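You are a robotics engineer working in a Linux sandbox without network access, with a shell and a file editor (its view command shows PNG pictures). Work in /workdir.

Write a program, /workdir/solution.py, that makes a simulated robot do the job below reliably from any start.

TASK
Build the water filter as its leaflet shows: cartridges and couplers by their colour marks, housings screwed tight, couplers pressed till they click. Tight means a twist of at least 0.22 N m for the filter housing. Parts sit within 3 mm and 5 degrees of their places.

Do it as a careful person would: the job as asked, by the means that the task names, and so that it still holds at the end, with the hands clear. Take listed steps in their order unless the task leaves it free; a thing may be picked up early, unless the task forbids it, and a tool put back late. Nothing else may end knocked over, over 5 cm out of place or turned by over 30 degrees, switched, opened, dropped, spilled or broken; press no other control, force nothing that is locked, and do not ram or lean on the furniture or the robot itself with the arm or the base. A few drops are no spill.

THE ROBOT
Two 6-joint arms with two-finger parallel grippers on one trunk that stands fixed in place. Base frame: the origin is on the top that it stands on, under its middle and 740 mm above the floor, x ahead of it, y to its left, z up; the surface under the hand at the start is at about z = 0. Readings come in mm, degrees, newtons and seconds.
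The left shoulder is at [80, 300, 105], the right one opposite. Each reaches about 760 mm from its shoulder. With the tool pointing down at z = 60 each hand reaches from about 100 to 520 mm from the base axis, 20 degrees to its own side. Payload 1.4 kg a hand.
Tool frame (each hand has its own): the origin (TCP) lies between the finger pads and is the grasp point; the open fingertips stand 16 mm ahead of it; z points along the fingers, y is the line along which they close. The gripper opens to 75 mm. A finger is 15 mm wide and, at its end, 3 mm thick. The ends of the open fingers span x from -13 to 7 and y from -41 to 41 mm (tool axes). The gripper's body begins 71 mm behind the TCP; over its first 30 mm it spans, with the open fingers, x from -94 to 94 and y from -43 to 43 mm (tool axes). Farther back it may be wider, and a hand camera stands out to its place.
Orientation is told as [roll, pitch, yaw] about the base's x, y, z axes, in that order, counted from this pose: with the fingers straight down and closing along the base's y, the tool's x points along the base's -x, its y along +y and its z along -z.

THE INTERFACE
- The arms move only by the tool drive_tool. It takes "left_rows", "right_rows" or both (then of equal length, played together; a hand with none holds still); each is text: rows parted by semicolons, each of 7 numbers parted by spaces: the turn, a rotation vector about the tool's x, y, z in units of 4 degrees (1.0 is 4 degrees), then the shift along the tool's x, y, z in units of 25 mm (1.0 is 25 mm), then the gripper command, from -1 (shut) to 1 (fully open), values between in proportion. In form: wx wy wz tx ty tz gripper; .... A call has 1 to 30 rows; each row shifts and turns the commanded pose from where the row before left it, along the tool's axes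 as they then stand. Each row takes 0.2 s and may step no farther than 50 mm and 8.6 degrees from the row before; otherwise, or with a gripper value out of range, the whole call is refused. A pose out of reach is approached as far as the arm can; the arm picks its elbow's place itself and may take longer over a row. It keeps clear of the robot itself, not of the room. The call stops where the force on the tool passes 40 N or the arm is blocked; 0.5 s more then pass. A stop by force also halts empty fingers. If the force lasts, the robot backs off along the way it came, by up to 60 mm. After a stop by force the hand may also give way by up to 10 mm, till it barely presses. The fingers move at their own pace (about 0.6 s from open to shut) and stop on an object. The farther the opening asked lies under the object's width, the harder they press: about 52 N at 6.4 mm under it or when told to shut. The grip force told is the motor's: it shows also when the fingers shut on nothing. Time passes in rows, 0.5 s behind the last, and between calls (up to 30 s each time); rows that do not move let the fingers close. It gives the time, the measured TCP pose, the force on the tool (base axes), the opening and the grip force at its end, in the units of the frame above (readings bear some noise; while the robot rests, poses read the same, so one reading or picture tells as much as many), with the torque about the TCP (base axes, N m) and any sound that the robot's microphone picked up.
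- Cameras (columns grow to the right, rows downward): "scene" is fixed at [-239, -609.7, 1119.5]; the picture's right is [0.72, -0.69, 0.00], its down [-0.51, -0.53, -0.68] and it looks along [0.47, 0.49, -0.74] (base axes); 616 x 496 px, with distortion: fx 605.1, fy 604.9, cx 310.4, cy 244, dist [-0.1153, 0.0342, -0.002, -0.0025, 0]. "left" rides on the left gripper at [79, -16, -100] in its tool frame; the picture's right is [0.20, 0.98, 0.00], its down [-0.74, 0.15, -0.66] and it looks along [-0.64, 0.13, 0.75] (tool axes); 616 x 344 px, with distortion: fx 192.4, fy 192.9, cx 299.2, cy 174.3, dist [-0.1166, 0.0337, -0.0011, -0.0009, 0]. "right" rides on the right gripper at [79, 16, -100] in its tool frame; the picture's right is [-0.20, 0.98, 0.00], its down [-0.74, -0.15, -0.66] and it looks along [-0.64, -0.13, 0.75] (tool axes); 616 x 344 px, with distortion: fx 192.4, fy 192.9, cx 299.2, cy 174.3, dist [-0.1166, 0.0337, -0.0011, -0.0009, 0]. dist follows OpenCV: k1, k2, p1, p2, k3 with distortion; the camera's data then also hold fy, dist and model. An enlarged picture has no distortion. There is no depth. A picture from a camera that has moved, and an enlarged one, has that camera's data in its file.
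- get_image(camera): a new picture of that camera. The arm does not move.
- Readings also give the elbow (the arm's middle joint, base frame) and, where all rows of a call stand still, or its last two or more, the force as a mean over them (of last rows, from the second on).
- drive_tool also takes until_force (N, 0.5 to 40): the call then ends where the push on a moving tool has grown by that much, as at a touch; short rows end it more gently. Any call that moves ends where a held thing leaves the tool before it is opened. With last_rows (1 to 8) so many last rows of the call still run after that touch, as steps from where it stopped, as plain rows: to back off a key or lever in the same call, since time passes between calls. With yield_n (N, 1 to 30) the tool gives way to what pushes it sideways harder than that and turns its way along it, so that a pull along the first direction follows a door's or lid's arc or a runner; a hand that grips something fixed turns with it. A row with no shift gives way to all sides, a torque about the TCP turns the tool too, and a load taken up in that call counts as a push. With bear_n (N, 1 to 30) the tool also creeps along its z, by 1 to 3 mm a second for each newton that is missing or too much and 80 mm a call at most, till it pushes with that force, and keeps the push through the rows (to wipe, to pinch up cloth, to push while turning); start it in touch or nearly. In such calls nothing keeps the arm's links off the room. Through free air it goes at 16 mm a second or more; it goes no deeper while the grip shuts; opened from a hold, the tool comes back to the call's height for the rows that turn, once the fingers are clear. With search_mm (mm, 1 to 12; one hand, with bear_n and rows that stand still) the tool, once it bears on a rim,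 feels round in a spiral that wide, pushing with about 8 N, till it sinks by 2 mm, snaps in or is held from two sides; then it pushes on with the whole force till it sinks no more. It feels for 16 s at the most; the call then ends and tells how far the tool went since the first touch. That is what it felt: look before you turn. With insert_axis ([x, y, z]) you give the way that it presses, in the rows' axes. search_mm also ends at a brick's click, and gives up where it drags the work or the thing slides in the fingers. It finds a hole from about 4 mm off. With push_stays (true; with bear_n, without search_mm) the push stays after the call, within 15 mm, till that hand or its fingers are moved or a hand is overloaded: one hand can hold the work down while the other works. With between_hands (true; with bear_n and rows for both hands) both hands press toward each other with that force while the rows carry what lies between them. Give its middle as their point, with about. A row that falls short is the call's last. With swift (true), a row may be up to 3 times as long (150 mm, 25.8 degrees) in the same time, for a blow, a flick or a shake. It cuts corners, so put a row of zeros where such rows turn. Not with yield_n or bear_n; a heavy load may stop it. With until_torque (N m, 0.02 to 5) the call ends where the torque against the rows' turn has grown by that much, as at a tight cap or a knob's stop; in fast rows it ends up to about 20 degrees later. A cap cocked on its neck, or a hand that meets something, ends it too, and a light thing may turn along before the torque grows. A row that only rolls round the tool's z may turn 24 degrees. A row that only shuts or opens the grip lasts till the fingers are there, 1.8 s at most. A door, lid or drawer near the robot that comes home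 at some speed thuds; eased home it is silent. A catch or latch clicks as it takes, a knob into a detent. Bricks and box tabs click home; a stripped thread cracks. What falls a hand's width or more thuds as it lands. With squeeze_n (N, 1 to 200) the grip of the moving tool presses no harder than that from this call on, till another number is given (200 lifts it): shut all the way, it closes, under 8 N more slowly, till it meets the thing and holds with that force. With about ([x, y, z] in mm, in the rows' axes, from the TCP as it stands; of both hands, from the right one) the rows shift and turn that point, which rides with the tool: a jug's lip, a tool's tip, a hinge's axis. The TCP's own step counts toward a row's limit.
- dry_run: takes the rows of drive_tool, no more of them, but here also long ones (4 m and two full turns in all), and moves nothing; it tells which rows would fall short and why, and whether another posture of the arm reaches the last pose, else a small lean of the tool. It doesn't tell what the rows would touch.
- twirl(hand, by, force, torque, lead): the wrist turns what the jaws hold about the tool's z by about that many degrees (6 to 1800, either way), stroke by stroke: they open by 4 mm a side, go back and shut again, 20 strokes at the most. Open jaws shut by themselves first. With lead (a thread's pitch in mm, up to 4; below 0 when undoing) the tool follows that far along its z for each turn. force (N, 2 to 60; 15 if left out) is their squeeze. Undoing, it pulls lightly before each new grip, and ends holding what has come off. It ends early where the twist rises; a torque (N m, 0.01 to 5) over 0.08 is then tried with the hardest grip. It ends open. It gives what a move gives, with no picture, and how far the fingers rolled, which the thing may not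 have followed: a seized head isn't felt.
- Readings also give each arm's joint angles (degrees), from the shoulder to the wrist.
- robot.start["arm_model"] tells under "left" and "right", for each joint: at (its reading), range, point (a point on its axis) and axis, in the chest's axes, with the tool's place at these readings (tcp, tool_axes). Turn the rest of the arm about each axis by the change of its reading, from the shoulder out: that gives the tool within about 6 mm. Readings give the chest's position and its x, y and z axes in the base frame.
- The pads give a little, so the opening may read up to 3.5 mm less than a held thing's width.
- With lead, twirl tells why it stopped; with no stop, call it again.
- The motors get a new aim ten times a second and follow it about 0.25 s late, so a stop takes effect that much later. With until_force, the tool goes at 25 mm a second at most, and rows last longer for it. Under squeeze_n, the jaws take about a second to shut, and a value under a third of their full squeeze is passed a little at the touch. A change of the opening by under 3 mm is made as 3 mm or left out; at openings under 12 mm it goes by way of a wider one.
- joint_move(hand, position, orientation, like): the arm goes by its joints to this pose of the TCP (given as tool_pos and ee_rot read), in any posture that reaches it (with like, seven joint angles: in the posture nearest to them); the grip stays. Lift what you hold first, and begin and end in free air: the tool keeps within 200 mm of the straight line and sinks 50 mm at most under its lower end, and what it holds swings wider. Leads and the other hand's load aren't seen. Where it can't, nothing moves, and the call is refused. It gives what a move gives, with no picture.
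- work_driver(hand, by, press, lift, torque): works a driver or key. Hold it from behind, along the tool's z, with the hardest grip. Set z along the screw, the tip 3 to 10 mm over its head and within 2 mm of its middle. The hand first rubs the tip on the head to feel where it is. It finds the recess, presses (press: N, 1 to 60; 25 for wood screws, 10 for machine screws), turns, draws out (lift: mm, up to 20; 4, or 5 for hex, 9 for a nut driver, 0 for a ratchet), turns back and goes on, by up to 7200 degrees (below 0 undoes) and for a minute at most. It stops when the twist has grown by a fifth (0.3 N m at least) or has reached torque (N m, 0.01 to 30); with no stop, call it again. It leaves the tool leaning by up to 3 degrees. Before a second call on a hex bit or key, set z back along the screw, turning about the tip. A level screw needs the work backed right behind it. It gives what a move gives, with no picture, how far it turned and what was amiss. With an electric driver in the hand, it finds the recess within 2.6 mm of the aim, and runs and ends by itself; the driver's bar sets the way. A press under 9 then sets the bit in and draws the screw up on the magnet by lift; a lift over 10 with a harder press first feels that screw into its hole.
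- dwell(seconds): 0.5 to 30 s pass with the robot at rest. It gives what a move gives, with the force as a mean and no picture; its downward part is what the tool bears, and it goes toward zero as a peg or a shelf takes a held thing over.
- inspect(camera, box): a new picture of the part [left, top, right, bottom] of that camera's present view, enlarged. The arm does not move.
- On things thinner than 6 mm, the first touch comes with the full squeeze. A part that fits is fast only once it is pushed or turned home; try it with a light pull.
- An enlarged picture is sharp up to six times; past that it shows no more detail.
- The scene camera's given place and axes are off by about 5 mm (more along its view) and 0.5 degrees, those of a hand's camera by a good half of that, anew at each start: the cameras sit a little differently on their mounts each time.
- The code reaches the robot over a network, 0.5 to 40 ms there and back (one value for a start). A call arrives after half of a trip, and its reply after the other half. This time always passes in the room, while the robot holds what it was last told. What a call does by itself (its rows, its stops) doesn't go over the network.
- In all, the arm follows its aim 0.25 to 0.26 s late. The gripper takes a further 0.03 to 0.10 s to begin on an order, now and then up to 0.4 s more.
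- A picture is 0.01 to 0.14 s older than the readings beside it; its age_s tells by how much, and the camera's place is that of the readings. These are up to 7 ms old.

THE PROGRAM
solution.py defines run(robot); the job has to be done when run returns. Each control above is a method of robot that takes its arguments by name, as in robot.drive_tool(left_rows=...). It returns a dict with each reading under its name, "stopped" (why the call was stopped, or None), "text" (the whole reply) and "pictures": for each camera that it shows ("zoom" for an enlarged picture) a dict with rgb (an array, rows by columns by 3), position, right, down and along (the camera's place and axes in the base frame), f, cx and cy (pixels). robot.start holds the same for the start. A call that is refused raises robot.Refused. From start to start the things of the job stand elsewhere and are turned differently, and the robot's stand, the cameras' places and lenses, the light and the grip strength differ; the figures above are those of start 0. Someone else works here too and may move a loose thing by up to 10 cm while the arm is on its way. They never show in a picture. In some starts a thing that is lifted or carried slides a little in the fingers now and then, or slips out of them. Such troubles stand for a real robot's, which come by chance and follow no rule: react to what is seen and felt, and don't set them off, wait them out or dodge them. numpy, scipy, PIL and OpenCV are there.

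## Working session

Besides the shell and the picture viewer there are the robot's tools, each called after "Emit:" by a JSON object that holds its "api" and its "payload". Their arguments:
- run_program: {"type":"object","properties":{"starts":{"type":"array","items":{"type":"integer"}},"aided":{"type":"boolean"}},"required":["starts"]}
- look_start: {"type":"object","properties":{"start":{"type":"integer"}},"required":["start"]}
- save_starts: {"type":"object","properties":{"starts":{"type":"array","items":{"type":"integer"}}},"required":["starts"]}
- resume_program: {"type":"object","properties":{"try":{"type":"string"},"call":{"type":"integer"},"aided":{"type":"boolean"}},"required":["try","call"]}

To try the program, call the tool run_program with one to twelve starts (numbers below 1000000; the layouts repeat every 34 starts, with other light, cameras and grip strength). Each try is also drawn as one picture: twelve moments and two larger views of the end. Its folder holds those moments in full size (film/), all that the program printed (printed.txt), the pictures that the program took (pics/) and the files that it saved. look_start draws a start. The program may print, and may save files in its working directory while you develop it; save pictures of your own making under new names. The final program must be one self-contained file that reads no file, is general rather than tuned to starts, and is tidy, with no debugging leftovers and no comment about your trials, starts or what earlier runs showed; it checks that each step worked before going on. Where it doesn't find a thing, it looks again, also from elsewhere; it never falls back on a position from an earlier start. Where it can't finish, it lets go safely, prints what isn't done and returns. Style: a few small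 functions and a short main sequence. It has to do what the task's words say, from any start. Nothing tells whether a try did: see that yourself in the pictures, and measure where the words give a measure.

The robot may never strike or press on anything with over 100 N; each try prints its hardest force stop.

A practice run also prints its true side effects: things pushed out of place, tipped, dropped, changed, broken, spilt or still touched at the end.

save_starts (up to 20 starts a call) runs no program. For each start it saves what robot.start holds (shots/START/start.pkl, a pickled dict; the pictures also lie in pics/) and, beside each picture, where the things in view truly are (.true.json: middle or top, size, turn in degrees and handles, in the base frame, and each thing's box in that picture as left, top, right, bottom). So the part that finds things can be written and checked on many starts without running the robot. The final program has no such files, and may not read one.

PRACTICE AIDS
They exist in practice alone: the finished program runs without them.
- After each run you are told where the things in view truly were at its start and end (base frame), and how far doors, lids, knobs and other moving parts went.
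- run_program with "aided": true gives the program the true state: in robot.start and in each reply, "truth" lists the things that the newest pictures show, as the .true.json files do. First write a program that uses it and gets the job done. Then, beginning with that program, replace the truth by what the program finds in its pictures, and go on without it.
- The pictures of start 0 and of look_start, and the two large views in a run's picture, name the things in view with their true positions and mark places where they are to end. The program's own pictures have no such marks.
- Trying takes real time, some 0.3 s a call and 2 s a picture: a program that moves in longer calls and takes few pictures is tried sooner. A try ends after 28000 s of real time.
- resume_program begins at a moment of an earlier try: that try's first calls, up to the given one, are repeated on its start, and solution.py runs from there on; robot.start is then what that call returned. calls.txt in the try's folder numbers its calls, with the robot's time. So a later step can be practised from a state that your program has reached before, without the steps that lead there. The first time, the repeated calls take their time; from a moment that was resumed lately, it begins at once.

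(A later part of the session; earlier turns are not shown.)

```bash
cd /workdir && cat src/3_vision.py src/4_arm.py
```

```text
# ------------------------------------------------------------------ vision

WOOD = np.array([170.0, 140.0, 96.0])
HUES = {'white': ((.345, .335, .32), .06), 'grey': ((.34, .33, .33), .05), 'wood': ((.42, .345, .235), .065),
        'orange': ((.59, .35, .06), .14), 'brass': ((.55, .385, .065), .14), 'red': ((.72, .15, .13), .22),
        'blue': ((.10, .28, .62), .16), 'steel': ((.25, .335, .415), .08)}
SHADES = {'black': (65, 1.2, 25), 'dark': (115, 2.5, 45)}
PLAIN = {'any': 0.6, 'white': 0.6, 'grey': 0.4, 'black': 0.3}       # what an edge counts without its colour


def soft_step(x):
    return 0.5 + 0.5 * np.tanh(x)


def likeness(colour, rgb):
    """How much pixels look like a colour, from 0 to 1."""
    if colour == 'any':
        return np.zeros(rgb.shape[:-1], np.float32)
    if colour == 'mark':
        return 1 - likeness('steel', rgb)
    bright = rgb.mean(-1)
    if colour in SHADES:
        level, purity, softness = SHADES[colour]
        return soft_step((level - bright - purity * np.ptp(rgb, axis=-1)) / softness)
    hue, tolerance = HUES[colour]
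    off = norm(rgb / (3 * bright[..., None] + 1) - np.float32(hue), axis=-1)
    level = np.clip((bright - 45) / 170, 0, 1) if colour == 'white' else soft_step((bright - 35) / 12)
    return soft_step((tolerance - off) / (0.4 * tolerance)) * level


def colour_gain(rgb):
    """Factors that bring the board in a picture to its usual colour."""
    pixels = rgb.reshape(-1, 3).astype(np.float32)
    r, g, b = np.log(pixels + 6).T
    wooden = (r - b > 0.35) & (r - b < 0.9) & (r - g > 0.05) & (g - b > 0.2) & (pixels[:, 0] > 70)
    return WOOD / np.median(pixels[wooden], axis=0) if wooden.mean() > 0.02 else np.ones(3)


def camera_pose(picture):
    axes = np.c_[picture['right'], picture['down'], picture['along']]
    return pose(Rotation.from_matrix(axes).as_matrix(), picture['position'])


class View:
    """A picture without distortion, its camera's pose, and what stands in front."""

    def __init__(self, rgb, f, centre, T, screens=()):
        self.rgb, self.f, self.middle, self.T, self.screens = rgb, f, np.array(centre), T, list(screens)
        self.eye, self.maps = T[:3, 3], {}

    def project(self, points):
        local = (points - self.eye) @ self.T[:3, :3]
        return local[..., :2] / np.maximum(local[..., 2:], 1) * self.f + self.middle

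    def ray(self, pixel):
        return self.T[:3, :3] @ np.r_[(pixel - self.middle) / self.f, 1]

    def shows(self, pixels, border=3):
        return ((pixels > border) & (pixels < np.array(self.rgb.shape[1::-1]) - 1 - border)).all(-1)

    def scale(self, point):
        """mm per pixel at a point."""
        return max((point - self.eye) @ self.T[:3, 2], 30) / self.f

    def within(self, T):
        """The same view, told in the axes of a pose."""
        return View(self.rgb, self.f, self.middle, inv(T) @ self.T, [s.at(inv(T) @ s.T) for s in self.screens])

    def shrunk(self, factor):
        if factor > 0.9:
            return self
        rgb = cv2.resize(self.rgb, None, fx=factor, fy=factor, interpolation=cv2.INTER_AREA)
        return View(rgb, self.f * factor, (self.middle + 0.5) * factor - 0.5, self.T, self.screens)

    def edge_maps(self, colour):
        """For 16 outward directions, how well each pixel suits an outline of that colour."""
        if colour not in self.maps:
            like = cv2.GaussianBlur(likeness(colour, self.rgb), (0, 0), 0.7)
            dy, dx = np.gradient(like)
            size = np.hypot(dx, dy) + 1e-6
            maps = [np.maximum(-(dx * c + dy * s) / size, 0) ** 6 * size / (size + 0.05) for c, s, _ in circle(16)]
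            self.maps[colour] = np.array([cv2.GaussianBlur(cv2.dilate(m.astype('f4'), np.ones((3, 3))), (0, 0), 0.8)
                                          for m in maps])
        return self.maps[colour]


def outline(view, thing, others=(), step=4):
    """The visible outline (points, pixels, outward normals, colours), and how many points are hidden."""
    eye = apply(inv(thing.T), view.eye)
    solids = [s for s in thing.solids if s.colour]
    rows = [s.silhouette(eye, step * norm(eye - s.points.mean(0)) / view.f) for s in solids]
    colours = np.repeat([s.colour for s in solids], [len(r) for r in rows])
    rows, axes = np.vstack(rows), thing.T[:3, :3].T
    points, along, out = apply(thing.T, rows[:, :3]), rows[:, 3:6] @ axes, rows[:, 6:] @ axes
    out = unit(np.cross(along, points - view.eye)) * np.sign((np.cross(along, points - view.eye) * out).sum(1))[:, None]
    pixels = view.project(points)
    normals = unit(view.project(points + 0.01 * along) - pixels)[:, ::-1] * (1, -1)
    normals *= np.sign(((view.project(points + 0.01 * out) - pixels) * normals).sum(1))[:, None]
    own = ~thing.hides(points, view.eye)
    behind = view.eye + 4 * (points + out * max(0.8, 1.5 * view.scale(thing.centre)) - view.eye)
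    for colour in set(colours):
        same = own & (colours == colour)
        own[same] = ~thing.hides(behind[same], view.eye, colour)
    keep = own & view.shows(pixels) & ((points - view.eye) @ view.T[:3, 2] > 20)
    for other in others:
        if other.name != 'board':
            keep[keep] = ~other.hides(points[keep], view.eye)
    return points[keep], pixels[keep], normals[keep], colours[keep], own.sum() - keep.sum()



def match_edges(view, pixels, normals, colours, reach):
    """For each outline pixel: how far off the likeliest edge lies, and its strength."""
    steps = np.arange(-reach - 3, reach + 4)
    probe = pixels[:, None] + normals[:, None] * steps[:, None]
    across = normals[:, None, ::-1] * (1, -1)
    strips = np.array([cv2.remap(view.rgb, np.float32(probe + k * across), None, cv2.INTER_LINEAR,
                                 borderMode=cv2.BORDER_REPLICATE) for k in (-2, -1, 0, 1, 2)])
    rgb = strips.mean(0)
    slope, like = norm(np.gradient(rgb, axis=1), axis=2), np.zeros(rgb.shape[:2])
    askew = norm(strips[3:].mean(0) - strips[:2].mean(0), axis=2)[:, 3:-3] / 3
    for colour in set(colours):
        like[colours == colour] = likeness(colour, rgb[colours == colour])
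    before, here, after = slope[:, 2:-4], slope[:, 3:-3], slope[:, 4:-2]
    inside, outside = like[:, 1:-5], like[:, 5:-1]
    suits = np.clip(3 * (inside - outside) / (inside + 0.2), [[PLAIN.get(colour, 0)] for colour in colours], 1)
    strength = suits * here ** 2 / (here ** 2 + (3 * askew) ** 2 + 9) * (here >= np.maximum(before, after))
    best = np.arange(len(pixels)), (strength * np.exp(-0.5 * (steps[3:-3] / reach) ** 2)).argmax(1)
    bend = before[best] - 2 * here[best] + after[best] - 1e-6
    return steps[3:-3][best[1]] + np.clip(0.5 * (before - after)[best] / bend, -0.5, 0.5), strength[best]



def full_marks(thing, colours, hidden):
    return np.where(colours == 'any', 0.3, 1).sum() + (0.1 if thing.name == 'base' else 0.4) * hidden


def fit(view, thing, spread, others=(), reaches=(6, 4, 3, 2, 2), pixel=0.45):
    """Refines a thing's pose within a spread (x, y, z, three turns); gives it and a score from 0 to 1.

    The edges are looked for within so many pixels, each of at least so many mm."""
    x, centre, start, prior = np.zeros(6), thing.centre, thing.T, 1 / np.square(np.array(spread, float))
    view = view.shrunk(view.scale(centre) / pixel)
    for reach in reaches:
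        points, pixels, normals, colours, hidden = outline(view, thing, [*others, *view.screens])
        if len(points) < 12:
            return thing, 0
        offsets, strength = match_edges(view, pixels, normals, colours, reach)
        local = apply(inv(thing.T), points)
        for _ in range(3):
            points = apply(thing.T, local)
            now = view.project(points)
            errors = ((now - pixels) * normals).sum(1) - offsets
            depth = (points - view.eye) @ view.T[:3, 2]
            slope = np.c_[normals * view.f, -((now - view.middle) * normals).sum(1)] / depth[:, None] @ view.T[:3, :3].T
            J = np.c_[slope, np.radians(np.cross(points - thing.centre, slope))]
            weights = strength / (1 + (2 * errors / reach) ** 2) ** 2
            x -= np.linalg.solve(J.T * weights @ J + np.diag(prior), J.T @ (weights * errors) + prior * x)
            thing = thing.at(around(centre, twist(x)) @ start)
    return thing, (strength * np.exp(-0.5 * (errors / 1.2) ** 2)).sum() / (full_marks(thing, colours, hidden) + 15)


def slide(view, thing, reach, others=()):
    """Slides a thing by up to reach to where its outline suits best; gives the score and the thing."""
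    _, pixels, normals, colours, hidden = outline(view, thing, others, max(2, thing.size / view.scale(thing.centre) / 14))
    if len(pixels) < 10:
        return 0, thing
    span = int(reach / view.scale(thing.centre)) + 1
    steps = np.arange(-span, span + 1)
    height, width = view.rgb.shape[:2]
    columns = np.clip(np.rint(pixels[:, :1]).astype(int) + steps, 0, width - 1)
    rows = np.clip(np.rint(pixels[:, 1:]).astype(int) + steps, 0, height - 1)
    ways = np.rint(np.arctan2(normals[:, 1], normals[:, 0]) * 8 / np.pi).astype(int) % 16
    votes = sum(view.edge_maps(c)[w].take(r, 0).take(k, 1) for c, w, r, k in zip(colours, ways, rows, columns))
    row, column = np.unravel_index(votes.argmax(), votes.shape)
    ray = view.ray(view.project(thing.centre) + steps[[column, row]])
    stiff = ray * (1, 1, (reach / 10) ** 2)         # the longer the slide, the more level
    place = view.eye + ray * (stiff @ (thing.centre - view.eye)) / (stiff @ ray)
    return votes.max() / (full_marks(thing, colours, hidden) + 8), thing.at(shift(*place - thing.centre) @ thing.T)


def best_slides(view, guesses, reach, others=(), pixel=2.0):
    coarse = view.shrunk(np.median([view.scale(g.centre) for g in guesses]) / pixel)
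    return sorted((slide(coarse, g, reach, others) for g in guesses), key=lambda found: -found[0])


def search(view, guesses, reach, others=(), tries=4, spread=None):
    """The best fit that starts from any of the guesses; gives the thing and its score."""
    pixel = np.clip(guesses[0].size / 35, 0.9, 2.5)
    starts = best_slides(view, guesses, reach, [*others, *view.screens] if len(guesses) < 10 else (), pixel)[:tries]
    fits = []
    for thing in [thing for _, thing in starts] + guesses[:len(guesses) < 10]:
        free = spread or thing.spread
        fits.append(fit(view, fit(view, thing, free, others, (7, 5, 4, 3), pixel / 1.5)[0], free, others))
    return max(fits, key=lambda found: found[1])


def along_sight(T, eye, rise):
    """A pose that looks the same from the eye, but lies higher."""
    ray = T[:3, 3] - eye
    return shift(*ray * rise / ray[2]) @ T


def standing(part, x, y, floor):
    return part.at(shift(x, y, floor))


def lying(part, x, y, floor, angle):
    return part.at(shift(x, y, floor + part.radius) @ turn(z=angle) @ turn(y=90) @ shift(z=-part.length / 2))


# ---------------------------------------------------------- arms and cameras

LOW = np.array([-148, -88, 2, -88, 2, -118])
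HIGH = np.array([173, 118, 175, 88, 178, 118])
FRICTION = np.array([0.45, 1.25, 1.1, 1.1, 1.0, 0.9])     # how far a moving joint trails its aim
SCATTER = np.array([0.12, 0.2, 0.2, 0.17, 0.13, 0.15])    # and how unsure that is
STIFFNESS = np.radians([80, 80, 80, 10, 10, 10])          # N m per degree
SUBSETS = np.array(list(itertools.product((0, 1), repeat=6))[1:])
ALOFT = np.array([-10, -5, 40, 30, 90, 0.0])              # in these an arm swings clear of everything
DOWN = np.diag([-1.0, 1, -1, 1])
OPEN = 75
UPPER_ARM, WHOLE_ARM = 5, 16                              # how many balls fill them
FINGER = np.array([(4, 1, 14, 2), (-3, 1, 14, 2), (4, 2, 6, 3), (-10, 2, 6, 3), (3, 3, -4, 4), (-8, 3, -4, 4),
                   (-19, 2, -5, 4), (1, 4, -16, 7), (-12, 4, -16, 7), (-26, 3, -16, 6), (-2, 7, -32, 10),
                   (-20, 6, -32, 9), (-37, 4, -32, 7), (-5, 12, -52, 15), (-30, 10, -52, 14), (-55, 7, -52, 12),
                   (-80, 6, -62, 12)], float)                # balls: x, y, z, radius


def hinge(axis, angle):
    """Poses turned about a coordinate axis."""
    T, i, j = np.tile(np.eye(4), np.shape(angle) + (1, 1)), (axis + 1) % 3, (axis + 2) % 3
    T[..., i, i] = T[..., j, j] = np.cos(np.radians(angle))
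    T[..., j, i] = np.sin(np.radians(angle))
    T[..., i, j] = -T[..., j, i]
    return T


def links(side, q):
    """Poses of the six links and the tool."""
    q = np.moveaxis(q, -1, 0)
    return list(itertools.accumulate([
        shift(60, 300 * side, 105) @ hinge(2, -side * q[0]), shift(20) @ hinge(1, q[1]), shift(z=264) @ hinge(1, q[2]),
        shift(-60, 0, 245) @ hinge(1, q[3]), shift(z=74) @ hinge(0, side * (90 - q[4])), hinge(2, -side * q[5]),
        shift(44, 0, 166)], np.matmul))


def joints(side, T):
    """Joint angles for tool poses; NaN where there are none."""
    x, y, z, _ = np.moveaxis(T @ (-44, 0, -166, 1) - (60, 300 * side, 105, 0), -1, 0)
    swing = np.arctan2(y, x)
    R = hinge(2, -np.degrees(swing)) @ T
    pitch = np.arctan2(R[..., 0, 2], R[..., 2, 2])
    out, up, forearm = np.hypot(x, y) - 20 - 74 * np.sin(pitch), z - 74 * np.cos(pitch), np.hypot(60, 245)
    cosine = (out ** 2 + up ** 2 - 264 ** 2 - forearm ** 2) / (2 * 264 * forearm)
    bend = np.arccos(np.where(abs(cosine) < 1, cosine, np.nan))
    shoulder = np.arctan2(out, up) - np.arctan2(forearm * np.sin(bend), 264 + forearm * np.cos(bend))
    elbow = bend + np.arctan2(60, 245)
    return np.degrees(np.stack([-side * swing, shoulder, elbow, (pitch - shoulder - elbow + np.pi) % (2 * np.pi) - np.pi,
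                                np.pi / 2 + side * np.arcsin(R[..., 1, 2].clip(-1, 1)),
                                -side * np.arctan2(R[..., 1, 0], R[..., 1, 1])], -1))


def leeway(q):
    """Degrees left to the nearest joint limit or a stretched elbow; negative out of reach."""
    return np.nan_to_num(np.minimum(np.minimum(q - LOW, HIGH - q).min(-1), (q[..., 2] - 24) / 2), nan=-1)


def moved(T, balls):
    """Balls (x, y, z, radius) carried by one pose or by many."""
    centres = balls[:, :3] @ np.swapaxes(T[..., :3, :3], -1, -2) + T[..., None, :3, 3]
    return np.concatenate([centres, np.broadcast_to(balls[:, 3:], centres[..., :1].shape)], -1)


def finger_balls(opening):
    return np.vstack([(FINGER + (0, opening / 2, 0, 0)) * (1, side, 1, 1) for side in (-1, 1)])


def make_fingers(opening):
    sections = ((16, -5.7, 2.3), (-10, -25.5, 6.4), (-45, -49, 20.6), (-58, -94, 27))       # z, x, thickness
    return Thing('fingers', [
        Hull([(x, side * (opening / 2 + y), z) for z, back, thick in sections[i:i + 2]
              for x, y in ((7, 0.2), (back, 0.2), (7, thick), (-5.7, thick))], 'dark' if i < 2 else None)
        for side in (-1, 1) for i in range(3)] + [box((-94, 7), (-45, 45), (-90, -62))], np.eye(4))


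class Camera:
    """Takes enlarged pictures; fix turns the camera's reported place into its true one."""

    def __init__(self, robot, name):
        self.robot, self.name, self.lens = robot, name, robot.start['pictures'][name]
        self.size = np.array(self.lens['rgb'].shape[1::-1])
        self.T, self.fix, self.gain = camera_pose(self.lens), np.eye(4), colour_gain(self.lens['rgb'])

    def pixels(self, points, T=None):
        local = moved(inv(self.fix @ self.T if T is None else T), np.c_[points, np.zeros(len(points))])
        flat = local[..., :2] / np.maximum(local[..., 2:3], 1)
        square = np.minimum((flat ** 2).sum(-1, keepdims=True), 4)
        k1, k2 = self.lens['dist'][:2]
        return flat * (1 + k1 * square + k2 * square ** 2) * self.lens['f'] + (self.lens['cx'], self.lens['cy'])

    def covers(self, points, T=None):
        pixels = self.pixels(points, T)
        return ((pixels > 4) & (pixels < self.size - 4)).all(-1)

    def look(self, points, margin, screens=()):
        """A view of the points and of a margin around them."""
        pixels = self.pixels((points[:, None] + margin * np.vstack([np.eye(3), -np.eye(3)])).reshape(-1, 3))
        low, high = np.clip([pixels.min(0), pixels.max(0)], 0, self.size)
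        half = np.maximum(high - low, self.size / 6) / 2
        middle = np.clip((low + high) / 2, half, self.size - half)
        box = np.rint([*middle - half, *middle + half]).astype(int).tolist()
        picture = self.robot.inspect(camera=self.name, box=box)['pictures']['zoom']
        return View(np.float32(picture['rgb'] * self.gain), picture['f'], (picture['cx'], picture['cy']),
                    self.fix @ camera_pose(picture), screens)


class Arm:
    """One arm. Joint angles are as read; poses are true ones, as far as it is calibrated."""

    def __init__(self, robot, name, side):
        self.robot, self.name, self.side, self.camera = robot, name, side, Camera(robot, name)
        self.errors = np.zeros((4, 6))              # of the mount, the joints, their backlash, the flange
        self.lens = np.eye(4)                       # error of the camera's place on the hand
        self.lag = np.array([-FRICTION, FRICTION])  # when moving down, and up
        self.clicks = 0                             # how many it has heard
        self.aim, self.width = joints(side, self.read(robot.start)), OPEN
        self.q, self.play = self.aim, np.zeros(6)
        self.held, self.hold = None, None           # a part, and its pose in the tool's axes
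        self.grasp, self.source = None, None        # how it was meant to be held, and the pose it was taken from
        self.parked, self.awkward = False, []       # the latter: joint angles at which it fell short
        self.mount = inv(self.read(robot.start)) @ self.camera.T
        self.palm = np.array([(x, y, -84, 17) for x in (-80, -55, -30, -5) for y in (-30, 0, 30)]
                             + [(-44, 0, z, 36) for z in (-112, -138)] + [(-44, 0, -166, 44)]
                             + [(x, -side * x / 5.3, -122, 15) for x in (5, 30, 55)] + [(85, -16 * side, -112, 23)], float)
        self.note(robot.start)

    def read(self, reply):
        axes = Rotation.from_euler('xyz', reply[f'{self.name}_ee_rot'], degrees=True).as_matrix()
        return pose(axes, reply[f'{self.name}_tool_pos']) @ DOWN

    def note(self, reply):
        reading = self.read(reply)
        rounded, exact = np.delete(reply[f'{self.name}_joint angles'], 2), joints(self.side, reading)
        before, self.q = self.q, exact if norm(exact - rounded) < 1 else rounded
        self.reply, self.opening = reply, reply[f'{self.name}_opening']
        for sign in ((self.q - before) / 0.2, 2 * (self.aim - self.q) / FRICTION):
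            self.play = np.where(abs(sign) > 1, np.sign(sign), self.play)       # the side that the backlash is on
        self.T = self.pose(self.q, self.play)
        self.camera.T, self.camera.fix = reading @ self.mount, self.T @ self.lens @ inv(reading)

    def pose(self, q, play=0, errors=None):
        mount, offsets, backlash, flange = self.errors if errors is None else errors
        foot = around((60, 300 * self.side, 105), twist(mount))
        return foot @ links(self.side, q + offsets + backlash * play)[-1] @ twist(flange)

    def solve(self, T, play=0):
        mount, offsets, backlash, flange = self.errors
        foot = around((60, 300 * self.side, 105), twist(mount))
        return joints(self.side, inv(foot) @ T @ inv(twist(flange))) - offsets - backlash * play

    def adjust(self, samples, seen):
        """Fits the errors to views (joints, play, pose from the hand) of a known pose; gives the misfit."""
        usual = np.array([(12, 12, 6, 1.5, 1.5, 2), [3] * 6, [0.3] * 6, (5, 5, 5, 2, 2, 2)])

        def misfit(x):
            gaps = [gap(self.pose(q, play, x.reshape(4, 6) * usual) @ self.lens @ T, seen) for q, play, T in samples]
            return np.r_[np.ravel(gaps * np.array([1, 1, 1, 4, 4, 4])), x]

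        result = least_squares(misfit, (self.errors / usual).ravel(), loss='soft_l1', f_scale=2)
        self.errors = result.x.reshape(4, 6) * usual
        self.note(self.reply)
        return np.median(norm(result.fun[:-24].reshape(-1, 6)[:, :3], axis=1))

    def finger_offset(self):
        """Where the hand's camera sees the fingers, from where they should be."""
        fingers = make_fingers(self.opening)
        view = self.camera.look(apply(self.T, fingers.points[fingers.points[:, 2] > -20]), 14).within(self.T)
        view.screens = []
        return fit(view, fingers, (3, 3, 3, 0.1, 0.1, 0.1), (), (28, 20, 14, 10, 7, 5, 3, 3), 0.1)[0].T[:3, 3]

    def balls(self, q, opening, loaded=False):
        """Balls that fill the arm and its hand, and with loaded what that holds."""
        _, upper, fore, wrist, *_ = links(self.side, q + self.errors[1])
        load = [moved(self.hold, self.held.balls)] if loaded and self.held else []
        return np.concatenate([
            moved(self.pose(q), np.vstack([finger_balls(opening), self.palm, *load])),
            moved(wrist, np.array([(0, 0, 0, 46), (0, 0, 37, 42), (-35, 0, 74, 35), (-67, 0, 74, 35)])),
            moved(fore, np.array([(-15, 0, 0, 55)] + [(-60, 0, z, 40) for z in range(20, 221, 40)])),
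            moved(upper, np.array([(0, 0, z, 48) for z in range(48, 241, 48)]))], -2)

    @property
    def body(self):
        return Thing(f'{self.name} arm', [Balls(self.balls(self.q, self.opening))], np.eye(4))

    def look(self, points, margin):
        self.note(self.robot.dwell(seconds=0.5))
        return self.camera.look(points, margin, [make_fingers(self.opening).at(self.T)])

    def rows(self, aims):
        """The rows that lead through these joint aims, and the aim after each."""
        path = [self.aim]
        for aim in aims:
            step = gap(*links(self.side, np.array([path[-1], aim]))[-1])
            path += list(np.linspace(path[-1], aim, int(max(norm(step[:3]) / 44, norm(step[3:]) / 7.6)) + 2)[1:])
        poses = links(self.side, np.array(path))[-1]
        steps = [gap(np.eye(4), step) for step in inv(poses[:-1]) @ poses[1:]]
        grip = 2 * self.width / OPEN - 1
        return [' '.join(f'{v:.4f}' for v in (*s[3:] / 4, *s[:3] / 25, grip)) for s in steps], path[1:]

    def send(self, aims, give=5, **options):
        """Plays the aims; gives why it was stopped, if it was. A joint may give way by so many degrees."""
        rows, path = self.rows(aims)
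        for i in range(0, len(rows), 30):
            reply = self.robot.drive_tool(**{f'{self.name}_rows': ';'.join(rows[i:i + 30])}, **options)
            self.aim = path[i:i + 30][-1]
            self.note(reply)
            self.clicks += bool(re.search('heard:.*(snap|click)', reply['text']))
            if stopped := reply['stopped']:
                self.aim = self.q
                if 'left the tool' in stopped and not self.held:        # it was only brushed, or is fixed
                    rest = path[i + int(re.search(r'\d+|$', stopped)[0] or 1):]
                    return self.send(rest, give, **options) if rest else None
                return stopped
            if abs(self.aim - self.q).max() > give:
                self.awkward.append(self.q)
                self.jump(self.q)
                return 'it fell short'

    def jump(self, q):
        """Goes by the joints; this also makes the robot's aim known again."""
        T = links(self.side, q)[-1] @ DOWN
        angles = Rotation.from_matrix(T[:3, :3]).as_euler('xyz', degrees=True)
        self.aim = q
        self.note(self.robot.joint_move(hand=self.name, position=T[:3, 3].tolist(), orientation=angles.tolist(),
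                                        like=np.insert(q, 2, 0).tolist()))

    def resync(self):
        """The robot's aim drifts a little over many rows; this sets it anew."""
        with contextlib.suppress(self.robot.Refused):
            self.jump(self.aim)

    def rise(self):
        """Lifts the hand from where it starts to above the things."""
        goal = around(self.T[:3, 3], turn(y=-22)) @ self.T
        self.send(self.solve(np.array(line(self.T, shift(z=120) @ goal, 8))))
        self.resync()

    def follow(self, path, **options):
        """Runs along joint angles, each joint led by as much as friction holds it back."""
        reached, lead, aims = self.q, self.aim - self.q, []
        for q in path:
            moving = abs(q - reached) > 0.05
            lead = np.where(moving, np.where(q > reached, self.lag[1], self.lag[0]), lead)
            reached = np.where(moving, q, reached)
            aims.append(reached + lead)
        return self.send(aims, **options)

    def sweep(self, path):
        """A quick move through free air."""
        poses = self.pose(path)
        steps = np.array([gap(a, b) for a, b in zip(poses, poses[1:])])
        clock = np.r_[0, np.cumsum(np.maximum(norm(steps[:, :3], axis=1) / 32, norm(steps[:, 3:], axis=1) / 6))]
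        times = clock[-1] * np.sin(np.linspace(0, np.pi / 2, int(clock[-1] * 1.3) + 4)[1:]) ** 1.5
        self.check(self.follow(np.array([np.interp(times, clock, angles) for angles in path.T]).T, give=10))
        self.resync()

    def swing(self, q):
        """Turns about the shoulder with the arm drawn in."""
        corners = np.array([self.q, (self.q[0], *ALOFT[1:]), (q[0], *ALOFT[1:]), q])
        self.sweep(np.linspace(corners[:-1], corners[1:], 10, axis=1).reshape(-1, 6))

    def glide(self, T, step=12, **options):
        """A straight move that slows down at its end; gives why it was stopped."""
        way = gap(self.T, T)
        count = int(max(norm(way[:3]), 4 * norm(way[3:])) / step * 1.4) + 3
        poses = [around(self.T[:3, 3], twist(way * t)) @ self.T for t in np.sin(np.linspace(0, np.pi / 2, count + 1)[1:])]
        path = self.solve(np.array(poses), np.sign(self.solve(T) - self.q))
        if leeway(path).min() < 0:
            raise Trouble(f'out of reach of the {self.name} arm')
        return self.follow(path, **options)

    def settle(self, T, within=0.8, point=(0, 0, 0), tries=8, height=0.35):
        """Brings the tool to a pose, and above all a point that rides with it; gives how far off it was.

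        An error in height counts with that weight. Joints stick and slip, so each try
        moves only those that do more good than harm."""
        def miss(A):
            return gap(A @ shift(*point), T @ shift(*point)) * (1, 1, height, 0.45, 0.45, 0.3)

        if (before := norm(miss(self.T))) > 6:
            self.check(self.glide(T))
            self.relax()
        for _ in range(tries):
            if norm(error := miss(self.T)) < within:
                break
            J = np.array([error - miss(A) for A in self.pose(self.q + np.eye(6), self.play)]).T
            steps = np.linalg.pinv(J * SUBSETS[:, None]) @ error
            costs = ((steps @ J.T - error) ** 2).sum(1) + SUBSETS @ ((J * SCATTER) ** 2).sum(0)
            self.nudge(steps[costs.argmin()] * SUBSETS[costs.argmin()])
        return before

    def nudge(self, step):
        """Turns joints by a little, with a run-up, and learns how far they trail their aims."""
        moving, up, joint, goal = step != 0, (step > 0).astype(int), np.arange(6), self.q + step
        rest = goal + self.lag.mean(0)
        run_up = np.where(moving & (abs(step) < 0.5), goal - 0.5 * np.sign(step) + self.lag[1 - up, joint], rest - step)
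        aim = np.where(moving, goal + self.lag[up, joint], rest)
        self.check(self.send([run_up, *np.linspace(run_up, aim, 4), aim, rest]))
        self.lag[up, joint] += moving * (goal - self.q - 0.5 * np.clip(goal - self.q, -0.6, 0.6))
        self.lag = np.clip(self.lag, np.outer((-3, -0.3), FRICTION), np.outer((0.3, 3), FRICTION))

    def relax(self):
        """Stays where it is, without pushing."""
        self.send(np.linspace(self.aim, self.q + self.lag.mean(0), 3)[1:], give=20)

    def yielding(self, q):
        """How far each joint gives way to an upward push of 1 N on the tool."""
        return np.degrees((self.pose(q + 0.01 * np.eye(6)) - self.pose(q))[:, 2, 3] / 10) / STIFFNESS

    def felt(self, reading):
        return np.array(self.reply[f'{self.name}_{reading}'])

    def tipped(self, q, height):
        """Joint angles that raise the tool by the shoulder alone, which keeps it from wandering aside."""
        step = np.eye(6)[1]
        return q + step * height / (self.pose(q + step) - self.pose(q))[2, 3]

    def above(self, T, height):
        return self.pose(self.tipped(self.solve(T), height))

    def dip(self, depth, **options):
        return self.follow(np.linspace(self.q, self.tipped(self.q, -depth), int(abs(depth) / 2) + 3)[1:], **options)

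    def withdraw(self, T):
        """Goes straight toward a pose, as well as the joints allow."""
        path = np.clip(self.solve(np.array(line(self.T, T, 8))), LOW + 1, HIGH - 1)
        self.check(self.follow(path[leeway(path) > 0]))

    def check(self, stopped):
        if stopped:
            raise Trouble(f'the {self.name} arm was stopped: {stopped}')

    def grip(self, width, squeeze=200):
        self.width = width
        self.send([self.aim] * 3, squeeze_n=squeeze)
```

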